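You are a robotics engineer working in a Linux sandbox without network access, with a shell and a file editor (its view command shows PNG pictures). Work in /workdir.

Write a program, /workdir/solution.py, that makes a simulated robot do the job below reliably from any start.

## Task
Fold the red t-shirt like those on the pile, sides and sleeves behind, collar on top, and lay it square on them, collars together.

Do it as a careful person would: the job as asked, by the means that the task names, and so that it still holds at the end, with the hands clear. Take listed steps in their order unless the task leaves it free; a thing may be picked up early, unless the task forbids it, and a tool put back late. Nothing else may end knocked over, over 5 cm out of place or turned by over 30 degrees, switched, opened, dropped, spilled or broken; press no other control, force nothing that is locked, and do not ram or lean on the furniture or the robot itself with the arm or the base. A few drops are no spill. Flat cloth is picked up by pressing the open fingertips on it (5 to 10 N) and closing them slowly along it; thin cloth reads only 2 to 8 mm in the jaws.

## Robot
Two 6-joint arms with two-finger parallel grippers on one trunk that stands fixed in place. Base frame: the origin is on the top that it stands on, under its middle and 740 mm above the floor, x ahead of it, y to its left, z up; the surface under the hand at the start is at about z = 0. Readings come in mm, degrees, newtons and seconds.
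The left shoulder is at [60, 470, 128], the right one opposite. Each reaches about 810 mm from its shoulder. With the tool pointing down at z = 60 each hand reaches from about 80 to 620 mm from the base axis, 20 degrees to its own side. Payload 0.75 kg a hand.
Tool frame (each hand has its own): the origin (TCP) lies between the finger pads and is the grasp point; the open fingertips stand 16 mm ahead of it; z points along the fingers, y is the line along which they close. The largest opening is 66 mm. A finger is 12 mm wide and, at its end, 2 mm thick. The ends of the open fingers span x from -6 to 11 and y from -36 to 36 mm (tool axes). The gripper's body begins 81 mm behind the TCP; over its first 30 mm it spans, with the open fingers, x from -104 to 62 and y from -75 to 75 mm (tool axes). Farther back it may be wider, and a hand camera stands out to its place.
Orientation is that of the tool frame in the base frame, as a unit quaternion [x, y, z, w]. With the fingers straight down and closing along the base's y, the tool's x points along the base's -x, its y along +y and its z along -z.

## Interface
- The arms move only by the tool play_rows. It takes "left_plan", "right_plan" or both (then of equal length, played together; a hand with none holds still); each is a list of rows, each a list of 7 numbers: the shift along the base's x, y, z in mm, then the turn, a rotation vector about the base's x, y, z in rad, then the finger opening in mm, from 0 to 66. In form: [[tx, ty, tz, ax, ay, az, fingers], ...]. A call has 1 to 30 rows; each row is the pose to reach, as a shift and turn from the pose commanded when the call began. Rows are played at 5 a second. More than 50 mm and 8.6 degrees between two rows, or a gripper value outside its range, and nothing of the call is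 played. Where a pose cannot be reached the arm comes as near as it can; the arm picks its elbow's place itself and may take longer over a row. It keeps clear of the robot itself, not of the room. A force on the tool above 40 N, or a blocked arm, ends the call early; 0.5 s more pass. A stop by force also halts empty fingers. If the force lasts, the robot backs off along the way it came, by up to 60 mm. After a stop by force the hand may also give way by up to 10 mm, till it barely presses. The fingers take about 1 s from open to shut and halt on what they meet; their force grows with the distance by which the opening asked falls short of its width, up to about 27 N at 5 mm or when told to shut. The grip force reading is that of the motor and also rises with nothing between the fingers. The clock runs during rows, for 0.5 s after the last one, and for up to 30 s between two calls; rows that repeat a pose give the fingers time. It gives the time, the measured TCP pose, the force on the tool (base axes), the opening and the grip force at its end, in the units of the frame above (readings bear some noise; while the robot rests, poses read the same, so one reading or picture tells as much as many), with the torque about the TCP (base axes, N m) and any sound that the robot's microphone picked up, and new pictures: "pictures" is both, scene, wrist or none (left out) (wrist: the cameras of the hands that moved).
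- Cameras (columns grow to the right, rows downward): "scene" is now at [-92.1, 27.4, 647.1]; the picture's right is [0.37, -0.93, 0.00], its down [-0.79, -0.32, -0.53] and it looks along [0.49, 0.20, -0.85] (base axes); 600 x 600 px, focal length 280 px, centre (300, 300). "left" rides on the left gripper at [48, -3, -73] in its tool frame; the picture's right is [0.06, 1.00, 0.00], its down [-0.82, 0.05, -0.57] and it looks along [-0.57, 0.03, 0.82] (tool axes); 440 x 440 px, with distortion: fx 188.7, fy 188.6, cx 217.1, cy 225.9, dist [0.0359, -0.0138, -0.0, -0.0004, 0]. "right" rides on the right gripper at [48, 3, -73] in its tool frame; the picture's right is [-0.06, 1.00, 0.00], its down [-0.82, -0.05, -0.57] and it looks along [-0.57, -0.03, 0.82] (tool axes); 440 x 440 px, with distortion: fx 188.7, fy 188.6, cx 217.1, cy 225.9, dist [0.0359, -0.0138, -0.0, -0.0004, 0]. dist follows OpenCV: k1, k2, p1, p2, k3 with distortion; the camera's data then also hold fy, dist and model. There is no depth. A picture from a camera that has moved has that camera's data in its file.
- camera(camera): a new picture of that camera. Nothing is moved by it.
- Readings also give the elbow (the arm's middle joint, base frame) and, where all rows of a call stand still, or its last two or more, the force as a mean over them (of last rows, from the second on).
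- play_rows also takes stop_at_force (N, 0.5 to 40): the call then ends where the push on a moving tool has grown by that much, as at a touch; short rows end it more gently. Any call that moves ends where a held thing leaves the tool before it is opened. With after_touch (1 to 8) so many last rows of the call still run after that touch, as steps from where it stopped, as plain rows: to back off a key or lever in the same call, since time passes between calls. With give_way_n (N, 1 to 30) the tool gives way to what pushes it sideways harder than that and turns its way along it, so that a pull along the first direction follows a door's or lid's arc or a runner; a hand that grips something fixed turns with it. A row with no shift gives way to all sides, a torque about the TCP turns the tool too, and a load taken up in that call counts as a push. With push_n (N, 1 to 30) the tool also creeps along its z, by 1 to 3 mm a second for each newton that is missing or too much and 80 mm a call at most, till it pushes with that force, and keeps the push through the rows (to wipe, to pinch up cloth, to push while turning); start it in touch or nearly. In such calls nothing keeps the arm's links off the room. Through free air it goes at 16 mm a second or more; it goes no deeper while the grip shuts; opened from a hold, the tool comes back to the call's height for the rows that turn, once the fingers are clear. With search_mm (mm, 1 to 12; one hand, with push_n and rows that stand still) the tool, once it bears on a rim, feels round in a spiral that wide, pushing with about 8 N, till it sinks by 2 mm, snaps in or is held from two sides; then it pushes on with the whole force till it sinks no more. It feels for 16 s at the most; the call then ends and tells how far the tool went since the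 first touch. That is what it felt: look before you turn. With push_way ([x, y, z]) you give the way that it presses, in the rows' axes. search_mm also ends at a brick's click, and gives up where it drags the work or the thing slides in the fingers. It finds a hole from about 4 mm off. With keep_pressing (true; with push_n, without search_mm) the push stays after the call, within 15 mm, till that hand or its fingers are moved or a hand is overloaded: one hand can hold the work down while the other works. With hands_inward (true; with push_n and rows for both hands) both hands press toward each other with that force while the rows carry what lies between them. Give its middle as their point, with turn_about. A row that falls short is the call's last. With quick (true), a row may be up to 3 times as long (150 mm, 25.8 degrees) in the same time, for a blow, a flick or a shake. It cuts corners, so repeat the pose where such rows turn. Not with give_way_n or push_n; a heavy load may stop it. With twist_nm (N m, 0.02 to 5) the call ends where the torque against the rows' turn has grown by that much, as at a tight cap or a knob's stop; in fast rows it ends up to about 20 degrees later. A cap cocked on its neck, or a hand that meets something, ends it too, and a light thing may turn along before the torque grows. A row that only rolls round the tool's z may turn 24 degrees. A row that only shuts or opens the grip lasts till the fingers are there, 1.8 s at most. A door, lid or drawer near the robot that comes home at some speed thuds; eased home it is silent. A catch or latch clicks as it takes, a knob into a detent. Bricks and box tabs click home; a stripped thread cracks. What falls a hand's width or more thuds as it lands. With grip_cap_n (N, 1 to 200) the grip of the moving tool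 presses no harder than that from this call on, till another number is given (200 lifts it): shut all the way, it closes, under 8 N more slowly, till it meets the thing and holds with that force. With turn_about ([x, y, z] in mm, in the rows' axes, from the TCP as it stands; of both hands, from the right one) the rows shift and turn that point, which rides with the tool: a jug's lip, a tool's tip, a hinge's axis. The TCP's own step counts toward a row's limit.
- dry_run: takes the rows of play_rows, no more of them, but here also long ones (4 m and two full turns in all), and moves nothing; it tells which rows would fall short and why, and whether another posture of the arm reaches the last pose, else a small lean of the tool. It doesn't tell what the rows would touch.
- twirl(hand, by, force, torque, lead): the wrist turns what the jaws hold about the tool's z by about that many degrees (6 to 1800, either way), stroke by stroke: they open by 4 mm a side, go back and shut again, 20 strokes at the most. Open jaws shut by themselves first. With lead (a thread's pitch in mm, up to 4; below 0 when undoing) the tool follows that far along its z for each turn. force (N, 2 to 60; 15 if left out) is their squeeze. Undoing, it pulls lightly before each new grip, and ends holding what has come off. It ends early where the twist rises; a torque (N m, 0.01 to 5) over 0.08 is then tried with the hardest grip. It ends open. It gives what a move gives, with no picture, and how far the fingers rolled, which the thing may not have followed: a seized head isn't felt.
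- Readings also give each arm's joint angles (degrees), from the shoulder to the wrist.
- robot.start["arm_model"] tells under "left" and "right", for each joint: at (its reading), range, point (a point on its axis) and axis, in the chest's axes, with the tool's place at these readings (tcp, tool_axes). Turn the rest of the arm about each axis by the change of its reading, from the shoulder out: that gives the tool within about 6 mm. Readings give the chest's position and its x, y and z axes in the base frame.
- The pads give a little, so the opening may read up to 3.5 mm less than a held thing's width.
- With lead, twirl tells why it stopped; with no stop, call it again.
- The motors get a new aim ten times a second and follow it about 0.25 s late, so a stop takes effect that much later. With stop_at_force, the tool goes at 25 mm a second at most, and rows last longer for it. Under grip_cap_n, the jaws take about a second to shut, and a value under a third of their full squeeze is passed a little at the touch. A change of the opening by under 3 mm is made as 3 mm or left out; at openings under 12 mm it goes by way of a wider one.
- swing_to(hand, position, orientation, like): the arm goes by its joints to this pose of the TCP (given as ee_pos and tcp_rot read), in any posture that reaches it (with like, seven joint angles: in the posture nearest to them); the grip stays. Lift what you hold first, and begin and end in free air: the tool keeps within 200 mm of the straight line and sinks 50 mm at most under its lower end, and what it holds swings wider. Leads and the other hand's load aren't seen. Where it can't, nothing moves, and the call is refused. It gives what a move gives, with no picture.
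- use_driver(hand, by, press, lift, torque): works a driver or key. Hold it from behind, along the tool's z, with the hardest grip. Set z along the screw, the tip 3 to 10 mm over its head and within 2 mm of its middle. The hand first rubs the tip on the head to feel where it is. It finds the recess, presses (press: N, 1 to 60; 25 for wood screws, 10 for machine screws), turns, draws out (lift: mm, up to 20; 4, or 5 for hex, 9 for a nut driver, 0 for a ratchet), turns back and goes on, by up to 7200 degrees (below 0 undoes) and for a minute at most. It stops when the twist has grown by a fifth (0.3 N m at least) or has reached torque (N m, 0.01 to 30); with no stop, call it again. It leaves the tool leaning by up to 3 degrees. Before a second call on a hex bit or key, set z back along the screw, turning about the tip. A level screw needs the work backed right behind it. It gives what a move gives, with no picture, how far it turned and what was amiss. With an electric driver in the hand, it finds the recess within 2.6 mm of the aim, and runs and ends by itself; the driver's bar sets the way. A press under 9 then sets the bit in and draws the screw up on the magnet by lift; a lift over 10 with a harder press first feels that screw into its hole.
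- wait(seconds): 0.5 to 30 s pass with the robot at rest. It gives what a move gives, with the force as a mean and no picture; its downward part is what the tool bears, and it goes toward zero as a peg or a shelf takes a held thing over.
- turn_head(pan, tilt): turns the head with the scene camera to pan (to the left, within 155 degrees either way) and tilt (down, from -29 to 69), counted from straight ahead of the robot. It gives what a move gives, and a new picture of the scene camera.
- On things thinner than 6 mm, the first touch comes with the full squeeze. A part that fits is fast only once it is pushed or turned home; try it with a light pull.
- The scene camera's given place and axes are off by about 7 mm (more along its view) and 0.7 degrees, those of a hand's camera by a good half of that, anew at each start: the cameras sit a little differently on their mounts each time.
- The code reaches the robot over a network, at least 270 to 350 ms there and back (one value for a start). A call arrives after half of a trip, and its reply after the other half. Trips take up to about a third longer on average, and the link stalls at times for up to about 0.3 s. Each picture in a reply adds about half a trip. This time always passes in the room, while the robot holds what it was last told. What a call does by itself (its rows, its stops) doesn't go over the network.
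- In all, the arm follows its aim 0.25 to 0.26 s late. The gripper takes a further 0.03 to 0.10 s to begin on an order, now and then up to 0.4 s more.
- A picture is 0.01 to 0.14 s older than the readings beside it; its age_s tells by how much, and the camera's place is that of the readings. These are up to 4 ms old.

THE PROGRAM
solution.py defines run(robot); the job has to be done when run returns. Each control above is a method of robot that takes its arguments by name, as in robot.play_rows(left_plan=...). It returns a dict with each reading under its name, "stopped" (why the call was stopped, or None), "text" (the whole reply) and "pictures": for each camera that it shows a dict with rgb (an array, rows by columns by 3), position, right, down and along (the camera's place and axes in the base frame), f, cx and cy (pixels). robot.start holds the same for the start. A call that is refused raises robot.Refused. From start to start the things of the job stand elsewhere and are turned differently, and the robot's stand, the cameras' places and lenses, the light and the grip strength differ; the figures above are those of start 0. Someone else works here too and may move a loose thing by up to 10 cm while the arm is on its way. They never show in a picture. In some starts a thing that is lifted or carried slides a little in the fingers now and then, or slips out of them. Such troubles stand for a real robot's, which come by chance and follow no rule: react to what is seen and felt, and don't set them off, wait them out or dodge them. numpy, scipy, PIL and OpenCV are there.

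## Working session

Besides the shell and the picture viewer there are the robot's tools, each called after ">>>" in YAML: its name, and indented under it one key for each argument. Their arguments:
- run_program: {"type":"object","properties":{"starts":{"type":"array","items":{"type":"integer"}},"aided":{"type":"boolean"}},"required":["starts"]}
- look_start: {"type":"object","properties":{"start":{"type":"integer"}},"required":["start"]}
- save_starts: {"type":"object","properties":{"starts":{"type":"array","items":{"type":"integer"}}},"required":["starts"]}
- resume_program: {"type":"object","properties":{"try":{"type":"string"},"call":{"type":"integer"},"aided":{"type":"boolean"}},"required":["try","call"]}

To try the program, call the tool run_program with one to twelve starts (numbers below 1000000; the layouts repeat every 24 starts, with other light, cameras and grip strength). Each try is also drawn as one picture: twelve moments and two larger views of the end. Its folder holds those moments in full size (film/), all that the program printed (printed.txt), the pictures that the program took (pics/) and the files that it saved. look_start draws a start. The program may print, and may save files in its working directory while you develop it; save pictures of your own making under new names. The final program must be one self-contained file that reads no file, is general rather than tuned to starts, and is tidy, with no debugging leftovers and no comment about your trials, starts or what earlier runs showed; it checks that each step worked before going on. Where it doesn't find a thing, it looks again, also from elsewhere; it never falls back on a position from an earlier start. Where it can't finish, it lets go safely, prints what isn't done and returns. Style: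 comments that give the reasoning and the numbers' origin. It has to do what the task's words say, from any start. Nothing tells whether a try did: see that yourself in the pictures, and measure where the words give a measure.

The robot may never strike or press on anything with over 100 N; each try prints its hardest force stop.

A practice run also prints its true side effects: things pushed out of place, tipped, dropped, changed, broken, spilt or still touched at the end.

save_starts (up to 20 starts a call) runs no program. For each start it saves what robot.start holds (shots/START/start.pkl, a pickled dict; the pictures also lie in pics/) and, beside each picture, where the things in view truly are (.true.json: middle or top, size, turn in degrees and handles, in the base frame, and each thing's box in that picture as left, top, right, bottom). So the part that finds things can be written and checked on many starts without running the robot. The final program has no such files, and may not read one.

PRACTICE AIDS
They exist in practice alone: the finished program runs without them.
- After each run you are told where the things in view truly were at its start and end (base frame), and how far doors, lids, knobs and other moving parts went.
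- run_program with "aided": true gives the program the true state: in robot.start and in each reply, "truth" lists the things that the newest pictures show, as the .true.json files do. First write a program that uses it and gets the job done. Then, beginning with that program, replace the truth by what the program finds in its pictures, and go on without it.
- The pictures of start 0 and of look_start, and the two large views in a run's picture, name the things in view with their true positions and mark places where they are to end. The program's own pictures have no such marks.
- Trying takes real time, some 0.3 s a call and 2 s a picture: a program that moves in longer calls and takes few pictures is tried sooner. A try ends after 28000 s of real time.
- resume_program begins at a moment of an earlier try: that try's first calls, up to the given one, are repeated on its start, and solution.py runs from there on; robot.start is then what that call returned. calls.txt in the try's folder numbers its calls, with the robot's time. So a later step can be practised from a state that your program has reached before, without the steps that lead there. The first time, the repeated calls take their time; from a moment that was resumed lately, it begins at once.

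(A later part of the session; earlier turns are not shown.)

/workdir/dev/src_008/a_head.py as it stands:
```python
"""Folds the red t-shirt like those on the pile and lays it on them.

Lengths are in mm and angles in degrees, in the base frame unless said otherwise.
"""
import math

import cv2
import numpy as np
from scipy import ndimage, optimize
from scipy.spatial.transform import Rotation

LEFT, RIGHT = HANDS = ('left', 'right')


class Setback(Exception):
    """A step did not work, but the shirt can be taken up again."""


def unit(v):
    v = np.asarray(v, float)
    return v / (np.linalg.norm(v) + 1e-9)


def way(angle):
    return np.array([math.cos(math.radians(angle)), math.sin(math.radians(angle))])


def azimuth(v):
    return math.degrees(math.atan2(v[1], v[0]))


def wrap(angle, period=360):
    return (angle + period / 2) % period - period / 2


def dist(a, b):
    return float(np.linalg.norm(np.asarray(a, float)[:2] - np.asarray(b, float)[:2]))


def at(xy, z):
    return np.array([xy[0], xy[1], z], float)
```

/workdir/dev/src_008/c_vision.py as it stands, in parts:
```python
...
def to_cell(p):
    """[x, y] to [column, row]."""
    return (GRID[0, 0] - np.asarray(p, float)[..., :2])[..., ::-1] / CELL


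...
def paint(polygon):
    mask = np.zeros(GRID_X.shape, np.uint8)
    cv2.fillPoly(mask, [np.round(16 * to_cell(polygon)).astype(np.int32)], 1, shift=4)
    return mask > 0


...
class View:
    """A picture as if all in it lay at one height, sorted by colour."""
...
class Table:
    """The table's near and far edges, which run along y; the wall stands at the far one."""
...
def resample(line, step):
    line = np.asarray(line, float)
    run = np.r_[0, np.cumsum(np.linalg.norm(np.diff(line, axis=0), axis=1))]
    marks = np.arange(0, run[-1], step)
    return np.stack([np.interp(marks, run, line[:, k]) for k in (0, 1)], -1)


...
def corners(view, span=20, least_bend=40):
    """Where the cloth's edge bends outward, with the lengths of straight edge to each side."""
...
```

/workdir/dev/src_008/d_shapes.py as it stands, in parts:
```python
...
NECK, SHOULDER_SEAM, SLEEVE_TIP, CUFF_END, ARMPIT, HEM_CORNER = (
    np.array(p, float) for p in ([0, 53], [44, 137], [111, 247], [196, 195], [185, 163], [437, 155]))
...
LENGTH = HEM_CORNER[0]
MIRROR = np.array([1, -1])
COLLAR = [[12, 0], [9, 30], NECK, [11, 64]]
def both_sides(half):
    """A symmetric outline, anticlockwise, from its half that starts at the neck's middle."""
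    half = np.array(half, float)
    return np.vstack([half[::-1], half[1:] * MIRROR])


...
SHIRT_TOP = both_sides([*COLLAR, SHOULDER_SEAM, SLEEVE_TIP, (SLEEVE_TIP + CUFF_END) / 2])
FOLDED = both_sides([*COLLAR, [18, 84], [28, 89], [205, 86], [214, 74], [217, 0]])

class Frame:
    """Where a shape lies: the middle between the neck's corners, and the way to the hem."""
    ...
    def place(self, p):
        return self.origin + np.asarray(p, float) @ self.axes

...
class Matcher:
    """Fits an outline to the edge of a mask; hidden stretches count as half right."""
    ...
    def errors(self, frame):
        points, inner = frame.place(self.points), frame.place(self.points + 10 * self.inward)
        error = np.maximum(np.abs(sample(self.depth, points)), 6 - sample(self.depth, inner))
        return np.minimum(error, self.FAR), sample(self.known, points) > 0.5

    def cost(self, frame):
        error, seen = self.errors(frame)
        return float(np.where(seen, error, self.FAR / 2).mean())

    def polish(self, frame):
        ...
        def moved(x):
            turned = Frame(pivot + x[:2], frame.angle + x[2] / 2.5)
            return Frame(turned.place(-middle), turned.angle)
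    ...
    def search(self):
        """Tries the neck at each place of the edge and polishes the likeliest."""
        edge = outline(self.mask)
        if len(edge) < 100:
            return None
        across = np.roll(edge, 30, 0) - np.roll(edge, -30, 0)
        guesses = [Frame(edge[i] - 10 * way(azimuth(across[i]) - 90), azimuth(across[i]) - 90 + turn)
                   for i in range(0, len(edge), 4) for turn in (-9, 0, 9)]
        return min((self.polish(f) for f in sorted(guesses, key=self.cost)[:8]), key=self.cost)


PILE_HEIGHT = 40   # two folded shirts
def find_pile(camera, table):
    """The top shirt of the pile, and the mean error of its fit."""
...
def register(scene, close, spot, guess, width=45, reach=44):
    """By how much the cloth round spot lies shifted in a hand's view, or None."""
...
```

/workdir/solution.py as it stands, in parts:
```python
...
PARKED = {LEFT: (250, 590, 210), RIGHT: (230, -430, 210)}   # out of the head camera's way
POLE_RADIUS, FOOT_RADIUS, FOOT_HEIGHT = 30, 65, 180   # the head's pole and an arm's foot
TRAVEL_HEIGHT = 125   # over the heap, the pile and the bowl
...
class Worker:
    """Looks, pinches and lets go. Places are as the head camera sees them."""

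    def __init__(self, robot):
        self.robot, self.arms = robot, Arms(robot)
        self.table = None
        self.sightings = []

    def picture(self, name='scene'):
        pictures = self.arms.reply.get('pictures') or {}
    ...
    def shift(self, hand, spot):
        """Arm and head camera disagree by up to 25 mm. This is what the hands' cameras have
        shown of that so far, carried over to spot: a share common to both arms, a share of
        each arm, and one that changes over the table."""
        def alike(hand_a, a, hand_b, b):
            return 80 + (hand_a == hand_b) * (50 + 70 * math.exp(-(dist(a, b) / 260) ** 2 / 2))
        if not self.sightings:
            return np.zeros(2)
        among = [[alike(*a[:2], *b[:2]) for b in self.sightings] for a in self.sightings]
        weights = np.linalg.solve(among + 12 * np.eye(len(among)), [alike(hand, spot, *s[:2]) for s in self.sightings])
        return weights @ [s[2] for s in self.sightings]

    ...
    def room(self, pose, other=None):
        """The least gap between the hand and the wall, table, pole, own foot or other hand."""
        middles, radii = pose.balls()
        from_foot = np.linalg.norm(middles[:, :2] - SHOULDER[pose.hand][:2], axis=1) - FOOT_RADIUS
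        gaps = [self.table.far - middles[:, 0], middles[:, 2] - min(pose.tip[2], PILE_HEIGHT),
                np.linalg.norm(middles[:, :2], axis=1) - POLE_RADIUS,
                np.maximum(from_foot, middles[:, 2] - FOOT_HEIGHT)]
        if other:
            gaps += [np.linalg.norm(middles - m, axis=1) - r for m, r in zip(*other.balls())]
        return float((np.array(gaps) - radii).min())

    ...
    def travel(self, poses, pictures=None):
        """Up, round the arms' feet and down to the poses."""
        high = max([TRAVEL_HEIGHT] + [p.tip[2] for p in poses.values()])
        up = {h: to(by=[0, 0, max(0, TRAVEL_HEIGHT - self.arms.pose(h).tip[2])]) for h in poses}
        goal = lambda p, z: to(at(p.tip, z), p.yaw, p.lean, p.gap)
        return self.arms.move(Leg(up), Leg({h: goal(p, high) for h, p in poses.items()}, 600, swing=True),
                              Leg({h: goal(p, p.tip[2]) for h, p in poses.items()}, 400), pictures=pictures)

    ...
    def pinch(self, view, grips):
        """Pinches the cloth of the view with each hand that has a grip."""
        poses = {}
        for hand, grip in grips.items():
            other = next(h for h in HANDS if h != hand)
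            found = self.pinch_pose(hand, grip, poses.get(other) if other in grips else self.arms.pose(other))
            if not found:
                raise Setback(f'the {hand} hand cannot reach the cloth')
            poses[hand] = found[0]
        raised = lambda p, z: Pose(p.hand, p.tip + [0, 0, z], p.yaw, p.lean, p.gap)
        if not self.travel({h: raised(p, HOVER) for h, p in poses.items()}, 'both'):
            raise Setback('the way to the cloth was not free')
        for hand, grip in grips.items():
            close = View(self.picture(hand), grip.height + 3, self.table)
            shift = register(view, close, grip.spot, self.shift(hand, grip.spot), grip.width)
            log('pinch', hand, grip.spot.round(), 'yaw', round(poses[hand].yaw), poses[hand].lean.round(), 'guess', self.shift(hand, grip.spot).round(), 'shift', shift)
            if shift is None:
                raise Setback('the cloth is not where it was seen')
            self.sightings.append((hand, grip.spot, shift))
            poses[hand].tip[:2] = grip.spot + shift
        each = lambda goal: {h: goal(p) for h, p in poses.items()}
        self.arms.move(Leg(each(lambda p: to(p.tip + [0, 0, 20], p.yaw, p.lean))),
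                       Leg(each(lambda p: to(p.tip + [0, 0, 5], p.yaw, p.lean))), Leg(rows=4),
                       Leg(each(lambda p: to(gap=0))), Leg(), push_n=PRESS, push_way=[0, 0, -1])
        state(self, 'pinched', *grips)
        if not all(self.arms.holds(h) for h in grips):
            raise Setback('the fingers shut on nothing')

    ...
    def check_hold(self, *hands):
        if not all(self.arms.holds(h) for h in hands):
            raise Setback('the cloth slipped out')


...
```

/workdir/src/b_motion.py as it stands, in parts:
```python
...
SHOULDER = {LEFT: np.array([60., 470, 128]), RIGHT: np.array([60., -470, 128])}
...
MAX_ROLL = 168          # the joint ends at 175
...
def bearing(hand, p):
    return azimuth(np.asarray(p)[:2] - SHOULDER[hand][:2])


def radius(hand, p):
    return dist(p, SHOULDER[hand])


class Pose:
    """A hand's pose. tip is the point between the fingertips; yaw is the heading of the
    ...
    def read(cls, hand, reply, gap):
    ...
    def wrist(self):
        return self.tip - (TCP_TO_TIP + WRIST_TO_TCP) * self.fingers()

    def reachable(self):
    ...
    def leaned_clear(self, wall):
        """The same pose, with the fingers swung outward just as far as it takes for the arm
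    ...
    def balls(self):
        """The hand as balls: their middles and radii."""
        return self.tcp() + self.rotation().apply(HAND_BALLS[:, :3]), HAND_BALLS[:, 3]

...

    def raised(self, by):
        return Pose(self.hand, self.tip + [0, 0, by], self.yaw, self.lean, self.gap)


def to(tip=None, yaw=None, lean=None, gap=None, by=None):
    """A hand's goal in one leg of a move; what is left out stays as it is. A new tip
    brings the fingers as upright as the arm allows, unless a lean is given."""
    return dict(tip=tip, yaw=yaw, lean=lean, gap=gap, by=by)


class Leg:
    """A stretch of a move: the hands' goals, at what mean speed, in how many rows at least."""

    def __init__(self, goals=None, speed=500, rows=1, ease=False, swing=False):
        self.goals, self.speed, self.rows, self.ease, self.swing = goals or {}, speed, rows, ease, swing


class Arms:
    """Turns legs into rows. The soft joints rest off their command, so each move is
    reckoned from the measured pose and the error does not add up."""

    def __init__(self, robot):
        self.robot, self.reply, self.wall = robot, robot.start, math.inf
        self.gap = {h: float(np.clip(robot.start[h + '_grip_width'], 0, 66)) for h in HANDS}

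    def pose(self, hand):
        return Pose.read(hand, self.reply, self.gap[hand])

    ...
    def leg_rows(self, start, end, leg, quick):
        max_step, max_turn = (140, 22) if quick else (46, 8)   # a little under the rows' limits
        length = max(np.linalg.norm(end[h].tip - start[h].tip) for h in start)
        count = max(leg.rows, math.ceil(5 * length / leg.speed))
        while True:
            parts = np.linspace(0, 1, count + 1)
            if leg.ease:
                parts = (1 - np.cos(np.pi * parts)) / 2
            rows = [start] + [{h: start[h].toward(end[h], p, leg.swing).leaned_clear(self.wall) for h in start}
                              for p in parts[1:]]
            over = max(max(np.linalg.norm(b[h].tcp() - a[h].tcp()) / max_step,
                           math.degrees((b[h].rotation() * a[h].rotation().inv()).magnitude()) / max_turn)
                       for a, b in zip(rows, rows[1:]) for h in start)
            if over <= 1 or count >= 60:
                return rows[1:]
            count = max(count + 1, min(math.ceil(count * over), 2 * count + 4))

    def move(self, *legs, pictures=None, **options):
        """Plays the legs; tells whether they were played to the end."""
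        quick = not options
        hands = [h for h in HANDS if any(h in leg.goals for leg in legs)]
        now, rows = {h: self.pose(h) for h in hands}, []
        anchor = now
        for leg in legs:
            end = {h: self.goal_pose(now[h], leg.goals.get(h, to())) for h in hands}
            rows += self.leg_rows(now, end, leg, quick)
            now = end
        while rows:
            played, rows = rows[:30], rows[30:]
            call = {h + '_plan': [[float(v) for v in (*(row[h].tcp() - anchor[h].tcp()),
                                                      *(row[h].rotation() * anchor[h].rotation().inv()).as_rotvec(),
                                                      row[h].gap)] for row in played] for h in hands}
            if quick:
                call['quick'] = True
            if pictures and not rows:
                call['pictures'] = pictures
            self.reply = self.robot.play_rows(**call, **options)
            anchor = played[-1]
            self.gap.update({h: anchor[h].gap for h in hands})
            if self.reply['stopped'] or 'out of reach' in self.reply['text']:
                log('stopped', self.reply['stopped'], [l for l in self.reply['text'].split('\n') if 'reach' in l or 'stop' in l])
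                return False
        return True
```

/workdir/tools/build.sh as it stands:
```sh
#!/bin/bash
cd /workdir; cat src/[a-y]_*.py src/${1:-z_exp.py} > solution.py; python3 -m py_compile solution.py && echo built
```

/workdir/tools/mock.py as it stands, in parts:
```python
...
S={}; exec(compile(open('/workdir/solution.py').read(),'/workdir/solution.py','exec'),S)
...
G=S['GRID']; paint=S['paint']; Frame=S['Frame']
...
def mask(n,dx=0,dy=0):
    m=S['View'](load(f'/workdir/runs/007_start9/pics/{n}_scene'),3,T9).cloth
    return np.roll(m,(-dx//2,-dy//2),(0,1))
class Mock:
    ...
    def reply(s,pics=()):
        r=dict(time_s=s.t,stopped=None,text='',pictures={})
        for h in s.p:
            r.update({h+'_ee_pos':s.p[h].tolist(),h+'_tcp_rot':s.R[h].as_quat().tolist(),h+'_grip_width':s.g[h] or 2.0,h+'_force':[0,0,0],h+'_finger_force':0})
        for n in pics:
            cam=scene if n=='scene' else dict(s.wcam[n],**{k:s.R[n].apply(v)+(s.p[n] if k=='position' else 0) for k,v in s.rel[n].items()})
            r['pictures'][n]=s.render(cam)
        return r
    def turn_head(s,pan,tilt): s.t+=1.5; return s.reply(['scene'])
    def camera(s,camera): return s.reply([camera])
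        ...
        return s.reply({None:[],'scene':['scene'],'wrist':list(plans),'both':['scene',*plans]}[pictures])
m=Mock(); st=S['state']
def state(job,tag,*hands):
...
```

```bash
cd /workdir && python3 - <<'E'
s=open('src/b_motion.py').read()
s=s.replace('''    """A stretch of a move: the hands' goals, at what mean speed, in how many rows at least."""

    def __init__(self, goals=None, speed=500, rows=1, ease=False, swing=False):
        self.goals, self.speed, self.rows, self.ease, self.swing = goals or {}, speed, rows, ease, swing
''','''    """A stretch of a move: the hands' goals, at what mean speed, in how many rows at least.
    With swing the hands go round the arms' feet; with taut they keep their distance."""

    def __init__(self, goals=None, speed=500, rows=1, ease=False, swing=False, taut=False):
        self.goals, self.speed, self.rows = goals or {}, speed, rows
        self.ease, self.swing, self.taut = ease, swing, taut

    def between(self, start, end, part):
        row = {h: start[h].toward(end[h], part, self.swing) for h in start}
        if self.taut:
            span = lambda poses: poses[LEFT].tip - poses[RIGHT].tip
            length = (1 - part) * np.linalg.norm(span(start)) + part * np.linalg.norm(span(end))
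            short = length * unit(span(row)) - span(row)
            row = {h: row[h].moved(SIDE[h] * short / 2) for h in row}
        return row
''')
s=s.replace('''            rows = [start] + [{h: start[h].toward(end[h], p, leg.swing).leaned_clear(self.wall) for h in start}
                              for p in parts[1:]]''','''            rows = [start] + [{h: pose.leaned_clear(self.wall) for h, pose in leg.between(start, end, p).items()}
                              for p in parts[1:]]''')
s=s.replace('''    def raised(self, by):
        return Pose(self.hand, self.tip + [0, 0, by], self.yaw, self.lean, self.gap)''','''    def moved(self, by):
        return Pose(self.hand, self.tip + by, self.yaw, self.lean, self.gap)''')
open('src/b_motion.py','w').write(s)
s=open('src/a_head.py').read()
s=s.replace('''LEFT, RIGHT = HANDS = ('left', 'right')
''','''LEFT, RIGHT = HANDS = ('left', 'right')
OTHER = {LEFT: RIGHT, RIGHT: LEFT}
SIDE = {LEFT: 1, RIGHT: -1}
''')
open('src/a_head.py','w').write(s)

s=open('src/d_shapes.py').read()
s=s.replace('''FOLDED = both_sides''','''CREASE = 86   # the side folds; the shirts on the pile are 177 wide, their rounded edges included
# The lower body, seen from the middle of the hem.
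SHIRT_HEM = both_sides([[0, 0], [3, 155], [130, 159]])
ONE_SIDE_IN = np.array([[LENGTH, CREASE + 3], [22, CREASE + 3], *COLLAR[::-1],
                        *MIRROR * np.array([*COLLAR[1:], SHOULDER_SEAM, SLEEVE_TIP, CUFF_END, ARMPIT, HEM_CORNER]),
                        [LENGTH, CREASE + 3]], float)
STRIP = both_sides([*COLLAR, [18, 84], [28, 89], [LENGTH - 4, 89], [LENGTH, 0]])
FOLDED = both_sides''')
s=s.replace('''        """Tries the neck at each place of the edge and polishes the likeliest."""''','''        """Tries the shape's origin at each place of the edge and polishes the likeliest."""''')
s=s.replace('''        guesses = [Frame(edge[i] - 10 * way(azimuth(across[i]) - 90), azimuth(across[i]) - 90 + turn)''','''        sunk = self.points[np.argmin(np.abs(self.points[:, 1]) + self.points[:, 0]), 0]
        guesses = [Frame(edge[i] - sunk * way(azimuth(across[i]) - 90), azimuth(across[i]) - 90 + turn)''')
open('src/d_shapes.py','w').write(s)
E
cat > src/e_skills.py <<'E'


# ---------------------------------------------------------------- seeing and taking hold

HEAD = dict(pan=15, tilt=55)   # shows the table from the left arm's foot to the pile
PARKED = {LEFT: (250, 590, 210), RIGHT: (230, -430, 210)}   # out of the head camera's way
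POLE_RADIUS, FOOT_RADIUS, FOOT_HEIGHT = 30, 100, 180   # the head's pole and an arm's foot
TRAVEL_HEIGHT = 125   # over the heap, the pile and the bowl
HOVER = 40            # near enough to aim, far enough to see round the fingers
PRESS = 6             # N


class Grip:
    """A place to pinch. The jaws close along `closing`, give or take `slack` degrees, at
    the hand's `yaw` if they can. The cloth lies `thick` on a `floor`; `width` is how much
    of its edge is used to find the place again."""

    def __init__(self, spot, closing, slack=25, gap=48, yaw=None, floor=0, thick=6, width=45, rolls=(0,)):
        self.spot, self.closing, self.slack, self.gap = np.array(spot, float), closing, slack, gap
        self.yaw, self.floor, self.thick, self.width, self.rolls = yaw, floor, thick, width, rolls

    @classmethod
    def on(cls, corner, hand, inset, slack):
        heading = azimuth(corner.inward)
        return cls(corner.point + inset * corner.inward, heading, slack, yaw=heading + 90 * SIDE[hand], width=35)


class Worker:
    """Looks, pinches and lets go. Places are as the head camera sees them."""

    def __init__(self, robot):
        self.robot, self.arms = robot, Arms(robot)
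        self.table = self.pile = None
        self.sightings = []

    def picture(self, name='scene'):
        pictures = self.arms.reply.get('pictures') or {}
        return pictures.get(name) or self.robot.camera(camera=name)['pictures'][name]

    def look(self, height=3.0):
        return View(self.picture(), height, self.table)

    def survey(self):
        self.arms.reply = self.robot.turn_head(**HEAD)
        self.table = Table(View(self.picture()))
        self.arms.wall = self.table.far
        self.park(LEFT, RIGHT)
        self.pile, error = find_pile(self.picture(), self.table)
        log('table', self.table.near, self.table.far, 'pile', self.pile.origin.round(), round(self.pile.angle), round(error, 1))

    def floor_at(self, spot):
        on_pile = cv2.pointPolygonTest(self.pile.place(FOLDED).astype(np.float32), tuple(map(float, spot[:2])), True)
        return PILE_HEIGHT if on_pile > -20 else 0

    def shift(self, hand, spot):
        """Arm and head camera disagree by up to 25 mm. This is what the hands' cameras have
        shown of that so far, carried over to spot: a share common to both arms, a share of
        each arm, and one that changes over the table."""
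        def alike(hand_a, a, hand_b, b):
            return 80 + (hand_a == hand_b) * (50 + 70 * math.exp(-(dist(a, b) / 260) ** 2 / 2))
        if not self.sightings:
            return np.zeros(2)
        among = [[alike(*a[:2], *b[:2]) for b in self.sightings] for a in self.sightings]
        weights = np.linalg.solve(among + 12 * np.eye(len(among)), [alike(hand, spot, *s[:2]) for s in self.sightings])
        return weights @ [s[2] for s in self.sightings]

    def aim(self, hand, spot, z):
        return at(np.asarray(spot)[:2] + self.shift(hand, spot), z)

    def place_of(self, hand):
        tip = self.arms.pose(hand).tip
        return at(tip[:2] - self.shift(hand, tip), tip[2])

    def span(self):
        return float(np.linalg.norm(self.place_of(LEFT) - self.place_of(RIGHT)))

    def room(self, pose, other=None):
        """The least gap between the hand and the wall, table, pole, own foot or other hand."""
        middles, radii = pose.balls()
        from_foot = np.linalg.norm(middles[:, :2] - SHOULDER[pose.hand][:2], axis=1) - FOOT_RADIUS
        gaps = [self.table.far - 12 - middles[:, 0], middles[:, 2] - min(pose.tip[2], PILE_HEIGHT),
                np.linalg.norm(middles[:, :2], axis=1) - POLE_RADIUS,
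                np.maximum(from_foot, middles[:, 2] - FOOT_HEIGHT)]
        if other:
            gaps += [np.linalg.norm(middles - m, axis=1) - r for m, r in zip(*other.balls())]
        return float((np.array(gaps) - radii).min())

    def pinch_poses(self, hand, grip):
        """The poses for a grip, each with its drawback, best first. Both fingertips must
        meet the cloth together, so the hand leans only about the line of closing."""
        tip = self.aim(hand, grip.spot, grip.floor)
        heading = bearing(hand, tip)
        found = []
        for turn in np.linspace(-grip.slack, grip.slack, 3 + 2 * int(grip.slack / 12)):
            for side in (90, -90):
                roll = wrap(grip.closing + turn + side - heading)
                if max(abs(roll + later) for later in grip.rolls) > MAX_ROLL:
                    continue
                for swing in range(-48, 57, 8):
                    outward = way(heading + roll) * (1 if abs(roll) < 90 else -1)
                    pose = Pose(hand, tip, heading + roll, swing * outward, grip.gap)
                    if not pose.reachable() or (room := self.room(pose)) < 12:
                        continue
                    wish = abs(roll) if grip.yaw is None else 3 * abs(wrap(pose.yaw - grip.yaw))
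                    found.append((0.6 * abs(turn) + abs(swing) + 0.08 * wish + 2 * max(0, 30 - room), pose))
        return sorted(found, key=lambda pair: pair[0])

    def choose_poses(self, grips):
        """The best poses for the grips in which the hands keep clear of each other."""
        options = [self.pinch_poses(h, grips[h])[:40] if h in grips else [(0, self.arms.pose(h))] for h in HANDS]
        pairs = sorted(((a[0] + b[0], a[1], b[1]) for a in options[0] for b in options[1]), key=lambda t: t[0])
        for _, left, right in pairs:
            if self.room(left, right) > 20 or self.room(left, right) == self.room(left):
                return {pose.hand: pose for pose in (left, right) if pose.hand in grips}
        return None

    def travel(self, poses, pictures=None):
        """Up, round the arms' feet and down to the poses."""
        high = max([TRAVEL_HEIGHT] + [p.tip[2] for p in poses.values()])
        up = {h: to(by=[0, 0, max(0, TRAVEL_HEIGHT - self.arms.pose(h).tip[2])]) for h in poses}
        goal = lambda p, z: to(at(p.tip, z), p.yaw, p.lean, p.gap)
        return self.arms.move(Leg(up), Leg({h: goal(p, high) for h, p in poses.items()}, 600, swing=True),
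                              Leg({h: goal(p, p.tip[2]) for h, p in poses.items()}, 400), pictures=pictures)

    def park(self, *hands):
        self.travel({h: Pose(h, PARKED[h], bearing(h, PARKED[h]), gap=48) for h in hands}, 'scene')

    def pinch(self, view, grips, tries=2):
        """Pinches the cloth of the view with each hand that has a grip."""
        for _ in range(tries):
            self.try_pinch(view, grips)
            grips = {h: grip for h, grip in grips.items() if not self.arms.holds(h)}
            if not grips:
                return
            self.let_go(*grips)
        raise Setback('the fingers shut on nothing')

    def try_pinch(self, view, grips):
        poses = self.choose_poses(grips)
        if not poses:
            raise Setback('the hands cannot reach the cloth')
        if not self.travel({h: p.moved([0, 0, HOVER + grips[h].thick - 6]) for h, p in poses.items()}, 'wrist'):
            raise Setback('the way to the cloth was not free')
        for hand, grip in grips.items():
            close = View(self.picture(hand), grip.floor + grip.thick / 2, self.table)
            shift = register(view, close, grip.spot, self.shift(hand, grip.spot), grip.width)
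            log('pinch', hand, grip.spot.round(), 'closing', round(grip.closing), 'yaw', round(poses[hand].yaw), poses[hand].lean.round(), 'guess', self.shift(hand, grip.spot).round(), 'shift', None if shift is None else shift.round())
            snap_pinch(view, close, grip, poses[hand], shift)
            if shift is None:
                raise Setback('the cloth is not where it was seen')
            self.sightings.append((hand, grip.spot, shift))
            poses[hand].tip[:2] = grip.spot + shift
        above = lambda z: {h: to(p.tip + [0, 0, z + grips[h].thick / 2], p.yaw, p.lean) for h, p in poses.items()}
        pressed = self.arms.move(Leg(above(18)), Leg(above(2)), Leg(rows=4), Leg({h: to(gap=0) for h in poses}), Leg(),
                                 push_n=PRESS, push_way=[0, 0, -1])
        state(self, 'pinched', *grips)
        if not pressed:
            raise Setback('the fingers did not get down to the cloth')

    def let_go(self, *hands, pictures=None):
        self.arms.move(Leg({h: to(gap=48) for h in hands}), Leg({h: to(by=[0, 0, 60]) for h in hands}, 200), pictures=pictures)

    def check_hold(self, *hands):
        if not all(self.arms.holds(h) for h in hands):
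            raise Setback('the cloth slipped out')

    def carry(self, *legs, pictures=None):
        """A move with the cloth in both hands."""
        if not self.arms.move(*legs, pictures=pictures):
            raise Setback('the hands were held up')
        self.check_hold(LEFT, RIGHT)

    def both(self, middle, heading, span, z, twist=(-90, -90), lean=(0, 0)):
        """Goals for the hands as the ends of a level line that runs from the right one to
        the left. twist is each hand's yaw less that heading."""
        ends = {h: np.asarray(middle)[:2] + SIDE[h] * span / 2 * way(heading) for h in HANDS}
        return {h: to(self.aim(h, ends[h], z), heading + t, lean) for h, t in zip(HANDS, twist)}

    def fit(self, view, shape, guess):
        matcher = Matcher(view.cloth, view.known, shape)
        frame = matcher.polish(matcher.polish(guess))
        return frame, matcher.cost(frame)
E
cat > src/f_spread.py <<'E'


# ---------------------------------------------------------------- spreading the shirt

def best_corners(view):
    """The likeliest true corners of the shirt. A cuff shows as a straight 100 mm between two
    corners; its upper one is the sharper and has the longer edge beside it."""
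    found = corners(view)
    ranked = []
    for before, corner, after in zip(found[-1:] + found[:-1], found, found[1:] + found[:1]):
        score = min(corner.bend, 90) + 0.3 * min(*corner.sides, 60)
        for mate, side in ((before, 0), (after, 1)):
            span = dist(corner.point, mate.point)
            if 84 < span < 112 and corner.sides[side] > 0.85 * span and min(corner.bend, mate.bend) > 50:
                score += 60 + 0.2 * min(corner.sides[1 - side], 50)
        ranked.append((score, corner))
    return [corner for _, corner in sorted(ranked, key=lambda pair: -pair[0])]


def find_top(view):
    """The shirt's frame if collar, both shoulders and a sleeve lie open, else None."""
    matcher = Matcher(view.cloth, view.known, SHIRT_TOP)
    frame = matcher.search()
    if frame is None:
        return None
    error, seen = matcher.errors(frame)
    across = matcher.points[:, 1]
    middle = np.abs(across) < 100
    sleeve = min(error[side * across >= 100].mean() for side in (1, -1))
    log('top', frame.origin.round(), round(frame.angle), round(float(error[middle & seen].mean()), 1), round(float(seen[middle].mean()), 2), round(float(sleeve), 1))
    snap('top', view, frame.place(SHIRT_TOP))
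    return frame if seen[middle].mean() > 0.8 and error[middle & seen].mean() < 3.5 and sleeve < 5.5 else None


def find_hem(view):
    """The frame of the hem if it lies open on the far side, else None."""
    matcher = Matcher(view.cloth, view.known, SHIRT_HEM)
    frame = matcher.search()
    if frame is None or abs(frame.angle) < 140:
        return None
    log('hem', frame.origin.round(), round(frame.angle), round(matcher.cost(frame), 1))
    if matcher.cost(frame) < 6: snap('hem', view, frame.place(SHIRT_HEM))
    return frame if matcher.cost(frame) < 5 else None


class Spreader(Worker):
    def trail(self):
        """Hangs the shirt from the left hand, so that it untangles, and trails it out over
        the table: the corners farthest from the hand then lie at the tip."""
        self.arms.move(Leg({LEFT: to(by=[0, 0, 130])}, 300),
                       Leg({LEFT: to([260, 220, 440], 0)}, 400, swing=True),
                       Leg({LEFT: to([310, -20, 560], -30)}, 300), Leg(rows=2),
                       Leg({LEFT: to([310, 0, 450])}, 200),
                       Leg({LEFT: to([305, 160, 420], 0)}, 300),
                       Leg({LEFT: to([290, 370, 250])}, 300),
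                       Leg({LEFT: to([275, 480, 130])}, 250), pictures='scene')
        state(self, 'trailed', LEFT)
        self.check_hold(LEFT)

    def take_up(self):
        """Gets a corner into the left hand, and one far from it into the right."""
        view = self.look()
        grips = (Grip.on(corner, LEFT, 18, 48) for corner in best_corners(view))
        grip = next((g for g in grips if self.choose_poses({LEFT: g})), None)
        if grip is None:
            raise Setback('no corner of the shirt is within reach')
        self.pinch(view, {LEFT: grip}, tries=1)
        self.trail()
        view, held = self.look(), self.place_of(LEFT)
        # The other sleeve tends to fall on the far side of the tip.
        tips = sorted(corners(view), key=lambda c: -dist(c.point, held) - 0.5 * c.point[0])
        grips = (Grip.on(c, RIGHT, 20, 48) for c in tips if dist(c.point, held) > 300)
        grip = next((g for g in grips if self.choose_poses({RIGHT: g})), None)
        snap('trail', view, dots=[grip.spot] if grip else [])
        if grip is None:
            raise Setback('the shirt did not trail out')
        self.pinch(view, {RIGHT: grip})

    def lay_across(self, span):
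        """Stretches the shirt between the hands and draws it down toward the robot. It hangs
        310 mm deep; on a short table it ends nearer, and so farther from the left arm's foot."""
        far = min(self.table.far - 50, 510)
        near = np.clip(self.table.far - 425, 105, 160)
        y = 290 + 0.9 * (near - 105) - span / 2
        last = self.both([near, y], 90, span, 40)
        last[RIGHT]['tip'][2] += self.floor_at([near, y - span / 2])
        self.carry(Leg(self.both([300, y + 100], 90, span - 40, 170), 300),
                   Leg(self.both([far - 40, y], 90, span, 420), 280, ease=True),
                   Leg(self.both([far, y], 90, span, 350), 150),
                   Leg(self.both([(far + near) / 2, y], 90, span, 195), 280), Leg(last, 250), pictures='scene')
        state(self, 'across %.0f' % span, LEFT, RIGHT)

    def regrip(self, view, hand, grip):
        self.let_go(hand)
        self.pinch(view, {hand: grip})

    def spread(self):
        """From any heap to a hold by both ends of one side's crease."""
        self.take_up()
        span, on_hem = 0.96 * self.span(), False
        hem_hand = V('hem_hand', LEFT)
        for _ in range(4):
            self.lay_across(span)
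            view = self.look()
            hem = None if on_hem else find_hem(view)
            top = None if hem else find_top(view)
            if hem:
                toward = hem.angle
                self.regrip(view, hem_hand, Grip(hem.place([14, -SIDE[hem_hand] * CREASE]), toward, 20, gap=40,
                                                 yaw=toward + 90 * SIDE[hem_hand], width=70))
                span, on_hem = V('diagonal', 415), True
            elif top is None:
                raise Setback('the shirt did not open')
            elif (view.yellow & paint(top.place([[60, 50], [170, 50], [170, -50], [60, -50]]))).sum() < 40:
                raise Setback('the shirt lies the wrong way up')
            elif on_hem:
                hand = OTHER[hem_hand]
                self.regrip(view, hand, Grip(top.place([34, SIDE[hand] * CREASE]), top.angle, 20, gap=40,
                                             yaw=top.angle + 90 * SIDE[hand], width=60))
                return hem_hand
            else:
                hand = LEFT if top.angle > 0 else RIGHT
                outward = unit([0.3, -SIDE[hand]])
                spot = top.place(SLEEVE_TIP * [1, -SIDE[hand]] - 18 * unit([-0.2, -SIDE[hand]]))
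                toward = top.angle + 90 * SIDE[hand]
                self.regrip(view, hand, Grip(spot, toward, 60, yaw=toward + 90 * SIDE[hand]))
                span = 415
        raise Setback('the shirt did not open')
E
cat > src/g_fold.py <<'E'


# ---------------------------------------------------------------- folding

class Folder(Spreader):
    def lay_first_side(self, hem_hand):
        """Held by the ends of its crease, the first side hangs folded; drawn down toward the
        robot, the shirt comes to lie on its chest with that side on top."""
        span = self.span() + V('stretch', 12)
        pile_left = self.pile.place(FOLDED)[:, 1].max()
        if hem_hand == LEFT:
            heading = 70
            x = np.clip(self.table.far - 290, 235, 275)
            y = np.clip(pile_left + 440, 385 + (x - 235), 470)
        else:
            heading = 80
            x = np.clip(self.table.far - 350, 170, 265)
            y = min(np.clip(pile_left + 450, 330, 470), 470 - math.sqrt(max(0, 200 ** 2 - (x - 60) ** 2)))
        middle = np.array([x, y]) - span / 2 * way(heading)
        normal = way(heading - 90)
        start = middle + 330 * normal
        start[0] = min(start[0], self.table.far - 60)
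        here = (self.place_of(LEFT) + self.place_of(RIGHT)) / 2
        turned = azimuth(self.place_of(LEFT) - self.place_of(RIGHT))
        self.carry(Leg(self.both(here, turned, span - 10, 60), 150), Leg(self.both(here, turned, span, 380), 250),
                   Leg(self.both(start, 88, span, 380), 180, ease=True, taut=True), Leg(rows=2), pictures='scene')
        state(self, 'hung %.0f' % span, LEFT, RIGHT)
        snap_raw('hung', self.picture())
        lean = V('crease_lean', 20) * normal
        self.carry(Leg(self.both(start, 88, span, 320), 150),
                   Leg(self.both(middle + 25 * normal, heading, span, 50, lean=lean), 220, taut=True),
                   Leg(self.both(middle, heading, span, 18, lean=lean), 100), pictures='scene')
        state(self, 'laid', LEFT, RIGHT)
        snap('laid', self.look())
        self.let_go(LEFT, RIGHT)
        self.park(LEFT, RIGHT)
        side = SIDE[hem_hand]
        guess = Frame(middle, heading if side > 0 else heading + 180)
        guess = Frame(guess.place([-228, -side * CREASE]), guess.angle)
        shape = (ONE_SIDE_IN * [1, side])[::side]
        view = self.look()
        frame, error = self.fit(view, shape, guess)
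        log('one_side', frame.origin.round(), round(frame.angle), 'from', guess.origin.round(), round(guess.angle), round(error, 1))
        snap('one_side', view, frame.place(shape))
        return view, frame

    def fold_second_side(self, view, frame, hem_hand):
        side = -SIDE[hem_hand]
        holds = {hem_hand: [421, side * 139], OTHER[hem_hand]: [118, side * 226]}
        across = frame.angle + 90
        self.pinch(view, {h: Grip(frame.place(p), across + V('flap_closing', 0), 84, gap=40) for h, p in holds.items()})
        outward = side * frame.axes[1]
        legs = []
        for part in (0.15, 0.35, 0.5, 0.65, 0.85, 1):
            goals = {}
            for hand, (down, out) in holds.items():
                gathered = 6 + 14 * abs(way(self.arms.pose(hand).yaw + 90) @ outward)
                arm = abs(out) - CREASE - gathered
                turn = math.pi * part
                reach = CREASE + arm * math.cos(turn) + gathered * (1 - part) ** 2 + 8 * part
                z = 0.8 * arm * math.sin(turn) + (22 if hand == hem_hand else 32) * min(1, 2 * part)
                goals[hand] = to(self.aim(hand, frame.place([down, side * reach]), z),
                                 lean=(1 - part) * self.arms.pose(hand).lean + part * V('flap_lean', 30) * outward)
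            legs.append(Leg(goals, 160))
        self.carry(*legs, pictures='scene')
        state(self, 'flap', LEFT, RIGHT)
        self.let_go(LEFT, RIGHT)
        self.park(LEFT, RIGHT)
        view = self.look(10)
        frame, error = self.fit(view, STRIP, frame)
        log('strip', frame.origin.round(), round(frame.angle), round(error, 1))
        snap('strip', view, frame.place(STRIP))
        return view, frame

    def fold_in_half(self, view, frame, hem_hand):
        """Takes the strip's right end, draws the strip within the right arm's reach and lays
        that end on the other."""
        hem_right = hem_hand == RIGHT
        heading = frame.angle + 180 * hem_right   # from the right end to the left
        heading = wrap(heading)
        along, normal = way(heading), way(heading - 90)
        inset = 16 if hem_right else V('collar_inset', 42)
        held = frame.place([LENGTH - inset if hem_right else inset, 0])
        half = 58
        grips = {h: Grip(held + SIDE[h] * half * normal, heading + 90, 12, gap=40, thick=20, width=60) for h in HANDS}
        self.pinch(view, grips)
        twist = [self.arms.pose(h).yaw - (heading - 90) for h in HANDS]
        leans = {h: self.arms.pose(h).lean for h in HANDS}
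        span = self.span() + 6
        goal = frame.place([inset + 8 if hem_right else LENGTH - inset + 10, 0])
        drag = next(d for d in range(0, 400, 10) if radius(RIGHT, goal - d * along + (-half if hem_right else half) * normal) < 705)

        def both(middle, z):
            goals = self.both(middle, heading - 90, span, z, twist)
            for hand in HANDS:
                goals[hand]['lean'] = -SIDE[hand] * 24 * along
            return goals
        far = held - drag * along
        high = 35 + max(self.floor_at(far + s * half * normal) for s in (-1, 0, 1))
        self.carry(Leg(both(held - 10 * along, high), 100), Leg(both(far, high), 180, ease=True), pictures='scene')
        state(self, 'dragged %d' % drag, LEFT, RIGHT)
        snap('dragged', self.look(10), Frame(frame.origin - drag * along, frame.angle).place(STRIP))
        goal = goal - (drag - 8) * along
        top = V('half_apex', 150) if hem_right else V('half_apex2', 100)
        self.carry(*(Leg(both(far + part * (goal - far), z), 180) for part, z in
                     ((0.12, high + 0.5 * (top - high)), (0.4, top), (0.7, top - 15), (0.9, 75), (1, 45))), pictures='scene')
        state(self, 'halved', LEFT, RIGHT)
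        self.let_go(LEFT, RIGHT)
        self.park(LEFT, RIGHT)
        view = self.look(15)
        guess = Frame(frame.place([0 if hem_right else LENGTH, 0]) - (drag - 8) * along, heading + 180)
        frame, error = self.fit(view, FOLDED, guess)
        log('package', frame.origin.round(), round(frame.angle), 'from', guess.origin.round(), round(error, 1))
        snap('package', view, frame.place(FOLDED))
        return view, frame

    def put_on_pile(self, view, frame, flip):
        pile, error = find_pile(self.picture(), self.table)
        if pile:
            self.pile = pile
        inset, half = V('carry_inset', 36), 58
        side = 1 if flip else -1
        heading = frame.angle + 90 * side   # from the right hand to the left
        heading = wrap(heading - 90) + 90
        final = wrap(self.pile.angle + 180) + 90
        grips = {h: Grip(frame.place([inset, side * SIDE[h] * half]), heading, 12, gap=44, thick=40, width=70,
                         rolls=(0, final - heading + (0 if h == LEFT else -30))) for h in HANDS}
        self.pinch(view, grips)
        twist = [self.arms.pose(h).yaw - heading for h in HANDS]
        span = self.span() + 6
        hang = 217 - inset
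        ahead = -self.pile.axes[0]
        end = self.pile.place([inset, 0])
        first = end - (hang + 20) * ahead
        left = first + span / 2 * way(final)
        tilt = next((t for t in range(20, 75, 5) if Pose(LEFT, self.aim(LEFT, left, 260), final, [-t, -20]).leaned_clear(self.arms.wall).wrist()[0] > 75), 75)

        def both(middle, heading, z, tilt):
            goals = self.both(middle, heading, span, z, twist)
            for hand in HANDS:
                goals[hand]['lean'] = np.array([-tilt, -SIDE[hand] * 24])
            return goals
        here = frame.place([inset, 0])
        back = frame.axes[0]
        high = PILE_HEIGHT + hang + 45
        self.carry(Leg(both(here + 25 * back, heading, 90, 0), 130), Leg(both(here + 130 * back, heading, high, 0), 160),
                   Leg(both([max(end[0], 200), end[1] / 2], final, high, 15), 160, taut=True, ease=True), pictures='scene')
        state(self, 'lifted', LEFT, RIGHT)
        snap_raw('lifted', self.picture())
        self.carry(Leg(both(first + 60 * ahead + [0, 0], final, high, tilt), 160, ease=True), Leg(both(first, final, high - 20, tilt), 90, ease=True), Leg(rows=2), pictures='scene')
        state(self, 'over', LEFT, RIGHT)
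        snap_raw('over', self.picture())
        lay = lambda part, z, t: Leg(both(first + part * (end - first), final, PILE_HEIGHT + z, t), 130)
        last = V('final_lean', 30)
        self.carry(lay(0.12, hang, tilt), lay(0.4, 0.75 * hang, (2 * tilt + last) / 3), lay(0.75, 0.45 * hang, last), lay(0.95, 45, last), lay(1, 22, last), pictures='scene')
        state(self, 'placed', LEFT, RIGHT)
        self.let_go(LEFT, RIGHT)
        self.park(LEFT, RIGHT)
        snap('final', self.look(PILE_HEIGHT + 20), self.pile.place(FOLDED), box=(450, -120, 150, -400))
        snap_raw('final', self.picture())
        state(self, 'end')
E
cat > src/y_debug.py <<'E'


import time
LOG, T0, JOB, KEY, VARIANT, SNAPS = [], time.time(), None, 0, {}, [0]
def log(*a):
    line = ' '.join(str(x) for x in a)
    if JOB: line = '%5.1f #%d ' % (JOB.arms.reply['time_s'], JOB.calls) + line
    LOG.append(line)
    if JOB:
        with open('log.txt', 'a') as f: f.write(line + '\n')
def V(name, default):
    return VARIANT.get(name, default)
def state(job, tag, *hands):
    r = job.arms.reply
    t = [t for t in r.get('truth') or [] if t['name'].startswith('red')]
    log(tag, 'real %.0f' % (time.time() - T0), *['%s %s F%s w%s/%s' % (h[0], job.place_of(h).round(), np.round(r[h + '_force']), r[h + '_grip_width'], r[h + '_finger_force']) for h in hands],
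        *([np.array(t[0]['own_corners']).astype(int).tolist(), t[0]['neck'], t[0]['top_z']] if t and tag.split()[0] not in ('pinched',) else []))
def _save(tag, im):
    SNAPS[0] += 1
    if JOB: cv2.imwrite('snap_%03d_%s.jpg' % (SNAPS[0], tag), np.ascontiguousarray(im[:, :, ::-1]), [cv2.IMWRITE_JPEG_QUALITY, 92])
def _draw(view, poly=None, dots=()):
    im = np.clip(view.rgb ** 0.8 * 200, 0, 255).astype(np.uint8); im[~view.seen] = 0
    if poly is not None:
        for p in resample(poly, 10): cv2.circle(im, tuple(int(v) for v in to_cell(p).round()), 0, (0, 255, 0), 1)
    for p in dots: cv2.circle(im, tuple(int(v) for v in to_cell(p).round()), 2, (0, 255, 255), -1)
    return im
def _crop(im, x1, x0, y1, y0):
    a, b = to_cell([x1, y1]).astype(int), to_cell([x0, y0]).astype(int)
    return im[max(a[1], 0):b[1], max(a[0], 0):b[0]]
def snap(tag, view, poly=None, dots=(), box=(620, 20, 540, -200)):
    _save(tag, _crop(_draw(view, poly, dots), *box))
def snap_raw(tag, camera):
    _save('raw' + tag, camera['rgb'][90:480, 110:520])
def snap_pinch(view, close, grip, pose, shift):
    ends = lambda c: [c + s * grip.gap / 2 * way(pose.yaw + 90) for s in (-1, 1)]
    cut = lambda im, c: cv2.getRectSubPix(im, (110, 110), tuple(float(v) for v in to_cell(c)))
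    c = grip.spot + (0 if shift is None else shift)
    _save('pinch' + pose.hand[0], np.vstack([cut(_draw(view, dots=ends(grip.spot)), grip.spot), cut(_draw(close, dots=ends(c)), c)]))
class Counted:
    def __init__(s, robot, job): s.robot, s.job, s.start, s.Refused = robot, job, robot.start, robot.Refused
    def __getattr__(s, name):
        def call(**kw):
            r = getattr(s.robot, name)(**kw); s.job.calls += 1
            with open('texts.txt', 'a') as f: f.write('--- %d %s\n%s\n' % (s.job.calls, name, '\n'.join(l for l in r['text'].split('\n') if not l.startswith(('left_', 'right_', 'chest', 'head', 'time_s')))[:600]))
            return r
        return call
def setup(job):
    global JOB, KEY
    JOB = job; job.calls = 0
    job.robot = job.arms.robot = Counted(job.robot, job)
    t = [t for t in job.robot.start.get('truth') or [] if t['name'].startswith('red')]
    if t:
        n = min(range(24), key=lambda n: dist(HEAPS[n], t[0]['centre']))
        KEY = ORDER.index(n) if n in ORDER else n
        log('layout', n, 'key', KEY)
ORDER = [0, 1, 3, 4, 6, 7, 8, 9, 10, 13, 16, 17]
HEAPS = [[222, 184], [90, 149], [51, 211], [169, 197], [93, 211], [141, 243], [129, 221], [105, 160], [74, 167], [22, 209], [144, 50], [174, 90], [120, 107], [56, 166], [110, 143], [112, 170], [15, 179], [243, 183], [92, 149], [81, 205], [12, 156], [101, 155], [152, 136], [85, 159]]
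E
cat > src/z_exp.py <<'E'


def run(robot):
    job = Folder(robot)
    setup(job)
    VARIANT.update(hem_hand=[RIGHT, LEFT][KEY % 2], flap_closing=[0, 0, 90, 90][KEY % 4])
    VARIANT.update(globals().get('FORCE', {}))
    log(VARIANT)
    job.survey()
    for attempt in range(3):
        try:
            hem_hand = job.spread()
            break
        except Setback as why:
            log('SETBACK', why)
            job.let_go(LEFT, RIGHT)
            job.park(LEFT, RIGHT)
            if job.arms.reply['time_s'] > 90:
                print('no spread')
                return
    try:
        view, frame = job.lay_first_side(hem_hand)
        view, frame = job.fold_second_side(view, frame, hem_hand)
        view, frame = job.fold_in_half(view, frame, hem_hand)
        job.put_on_pile(view, frame, hem_hand == RIGHT)
    except Setback as why:
        log('SETBACK', why)
    print('end', job.arms.reply['time_s'], LOG[-1][:60])
E
tools/build.sh
```

```text
built
```

```bash
cd /workdir && python3 - <<'E'
s=open('tools/mock.py').read()
i=s.index("m=Mock(); st=S['state']")
s=s[:i]+'''m=Mock(); st=S['state']; N=[0]
way=S['way']; az=S['azimuth']
if os.environ.get('FORCE'): S['FORCE']=eval(os.environ['FORCE'])
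def state(job,tag,*hands):
    st(job,tag,*hands); L,R=job.place_of('left')[:2],job.place_of('right')[:2]; tag=tag.split()[0]
    side=1 if S['VARIANT'].get('hem_hand','left')=='left' else -1; mid=(L+R)/2; h=az(L-R)
    if tag=='trailed': m.cloth=mask('006',-40,20)
    if tag=='across':
        N[0]+=1; m.sun=None
        if N[0]==1: m.cloth=paint(Frame(mid-[130,0],0).place(S['SHIRT']))&(G[...,0]>mid[0]-10)
        else:
            f=Frame([0,0],136*side); hold=f.place([423,-86*side]); f=Frame((L if side>0 else R)-hold,f.angle)
            m.cloth=paint(f.place(S['SHIRT']))&(G[...,0]>mid[0]-10); m.sun=f.place(S['PRINT'])
    if tag=='laid':
        f=Frame(mid,h+90-90*side); m.f=Frame(f.place([-228,-side*86]),f.angle); m.sun=None
        m.cloth=paint(m.f.place(S['ONE_SIDE_IN']*[1,side]))
    if tag=='flap': m.cloth=paint(m.f.place(S['STRIP']))
    if tag=='halved':
        a=m.f.angle+90+90*side; m.cloth=paint(Frame(mid-25*way(a),a).place(S['FOLDED']))
    if tag=='placed':
        m.cloth=np.zeros_like(m.cloth); m.top=paint(Frame(mid+36*way(h-90),h+90).place(S['FOLDED']))
    if 'scene' in job.arms.reply['pictures']: job.arms.reply=m.reply(['scene'])
S['state']=state
t0=time.time()
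try: S['run'](m)
finally: print(open('log.txt').read()); print('cpu',time.time()-t0)
'''
open('tools/mock.py','w').write(s)
E
(FORCE="dict(hem_hand='left')" python3 tools/mock.py 620 118 -197 11 2>&1 | cut -c1-200)
```

```text
end 107.7 107.7 #37 end real 4
  0.0 #0 {'hem_hand': 'left', 'flap_closing': 0}
  3.2 #2 table -132.0 620.0 pile [ 224. -178.] -169 1.0
  5.5 #3 pinch left [ 32. 303.] closing -129 yaw -39 [-25.  20.] guess [0. 0.] shift [0. 0.]
  8.0 #4 pinched real 1 l [ 32. 303.   5.] F[0 0 0] w2.0/0
 14.9 #5 trailed real 1 l [275. 480. 130.] F[0 0 0] w2.0/0
 17.6 #6 pinch right [467. 110.] closing 163 yaw 73 [11. 38.] guess [0. 0.] shift [0. 0.]
 20.1 #7 pinched real 1 r [467. 110.   5.] F[0 0 0] w2.0/0
 20.1 #7    !! left room (-5, 23, {'left': [160.0, 340.0, 56.0], 'right': [160.0, -78.0, 56.0]})
 25.8 #8 across 418 real 1 l [160. 340.  40.] F[0 0 0] w2.0/0 r [160. -78.  40.] F[0 0 0] w2.0/0
 25.8 #8 hem [470. 131.] 180 0.8
 25.8 #8    !! left room (-5, 0, {'left': [160.0, 340.0, 56.0]})
 27.3 #9    !! left room (9, 0, {'left': [160.0, 340.0, 141.0]})
 29.8 #10 pinch left [456. 217.] closing 180 yaw -90 [-0. -0.] guess [0. 0.] shift [0. 0.]
 32.3 #11 pinched real 1 l [456. 217.   5.] F[0 0 0] w2.0/0
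 32.3 #11    !! left room (-5, 24, {'left': [160.0, 339.0, 56.0], 'right': [160.0, -76.0, 56.0]})
 38.2 #12 across 415 real 1 l [160. 339.  40.] F[0 0 0] w2.0/0 r [160. -76.  40.] F[0 0 0] w2.0/0
 38.2 #12 top [406. -16.] 136 0.4 1.0 0.6
 41.8 #14 pinch right [441.  70.] closing 136 yaw 46 [17. 17.] guess [0. 0.] shift [0. 0.]
 44.3 #15 pinched real 1 r [441.  70.   5.] F[0 0 0] w2.0/0
 44.3 #15    !! left room (-19, 2, {'left': [159.0, 341.0, 76.0], 'right': [439.0, 63.0, 75.0]})
 49.8 #16 hung 403 real 2 l [523. 324. 380.] F[0 0 0] w2.0/0 r [509. -79. 380.] F[0 0 0] w2.0/0
 49.8 #16    !! left room (5, 16, {'left': [270.0, 427.0, 33.0], 'right': [132.0, 48.0, 33.0]})
 54.1 #17 laid real 2 l [275. 425.  18.] F[0 0 0] w2.0/0 r [137.  46.  18.] F[0 0 0] w2.0/0
 54.1 #17    !! left room (5, 0, {'left': [270.0, 427.0, 33.0], 'right': [132.0, 48.0, 33.0]})
 57.9 #19 one_side [209.  -9.] 70 from [209.  -8.] 70 0.9
 60.4 #20 pinch left [483. 340.] closing 160 yaw 70 [0. 0.] guess [0. 0.] shift [0. 0.]
 60.4 #20 pinch right [461.  25.] closing 160 yaw 60 [ 8. 14.] guess [0. 0.] shift [0. 0.]
 62.9 #21 pinched real 2 l [483. 340.   5.] F[0 0 0] w2.0/0 r [461.  25.   5.] F[0 0 0] w2.0/0
 66.6 #22 flap real 2 l [410. 366.  22.] F[0 0 0] w2.0/0 r [224. 111.  32.] F[0 0 0] w2.0/0
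 70.6 #24 strip [204. -11.] 70 0.9
 73.3 #25 pinch left [273.   9.] closing 160 yaw -110 [ -5. -15.] guess [0. 0.] shift [4. 6.]
 73.3 #25 pinch right [164.  48.] closing 160 yaw 58 [17. 27.] guess [0. 0.] shift [ 2. -2.]
 75.8 #26 pinched real 3 l [274.  10.  12.] F[0 0 0] w2.0/0 r [165.  48.  12.] F[0 0 0] w2.0/0
 78.5 #27 dragged 190 real 3 l [ 211. -171.   75.] F[0 0 0] w2.0/0 r [  96. -129.   75.] F[0 0 0] w2.0/0
 82.2 #28 halved real 3 l [338. 178.  45.] F[0 0 0] w2.0/0 r [223. 220.  45.] F[0 0 0] w2.0/0
 86.4 #30 package [283. 220.] -110 from [292. 229.] 1.1
 89.1 #31 pinch left [216. 206.] closing 160 yaw -104 [ -4. -16.] guess [1. 2.] shift [7. 6.]
 89.1 #31 pinch right [325. 166.] closing 160 yaw 70 [11. 30.] guess [ 1. -1.] shift [ -1. -11.]
 91.6 #32 pinched real 3 l [219. 208.  22.] F[0 0 0] w2.0/0 r [324. 162.  22.] F[0 0 0] w2.0/0
 95.9 #33 lifted real 3 l [189. -33. 266.] F[0 0 0] w2.0/0 r [ 211. -152.  266.] F[0 0 0] w2.0/0
 95.9 #33    !! left room (4, 9, {'left': [-2.0, -149.0, 260.0], 'right': [20.0, -285.0, 261.0]})
 99.4 #34 over real 3 l [ -20. -162.  246.] F[0 0 0] w2.0/0 r [   2. -281.  246.] F[0 0 0] w2.0/0
 99.4 #34    !! left room (7, 0, {'left': [1.0, -149.0, 245.0], 'right': [23.0, -284.0, 246.0]})
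102.9 #35 placed real 3 l [ 177. -125.   62.] F[0 0 0] w2.0/0 r [ 200. -244.   62.] F[0 0 0] w2.0/0
107.7 #37 end real 4

cpu 3.405019760131836
```

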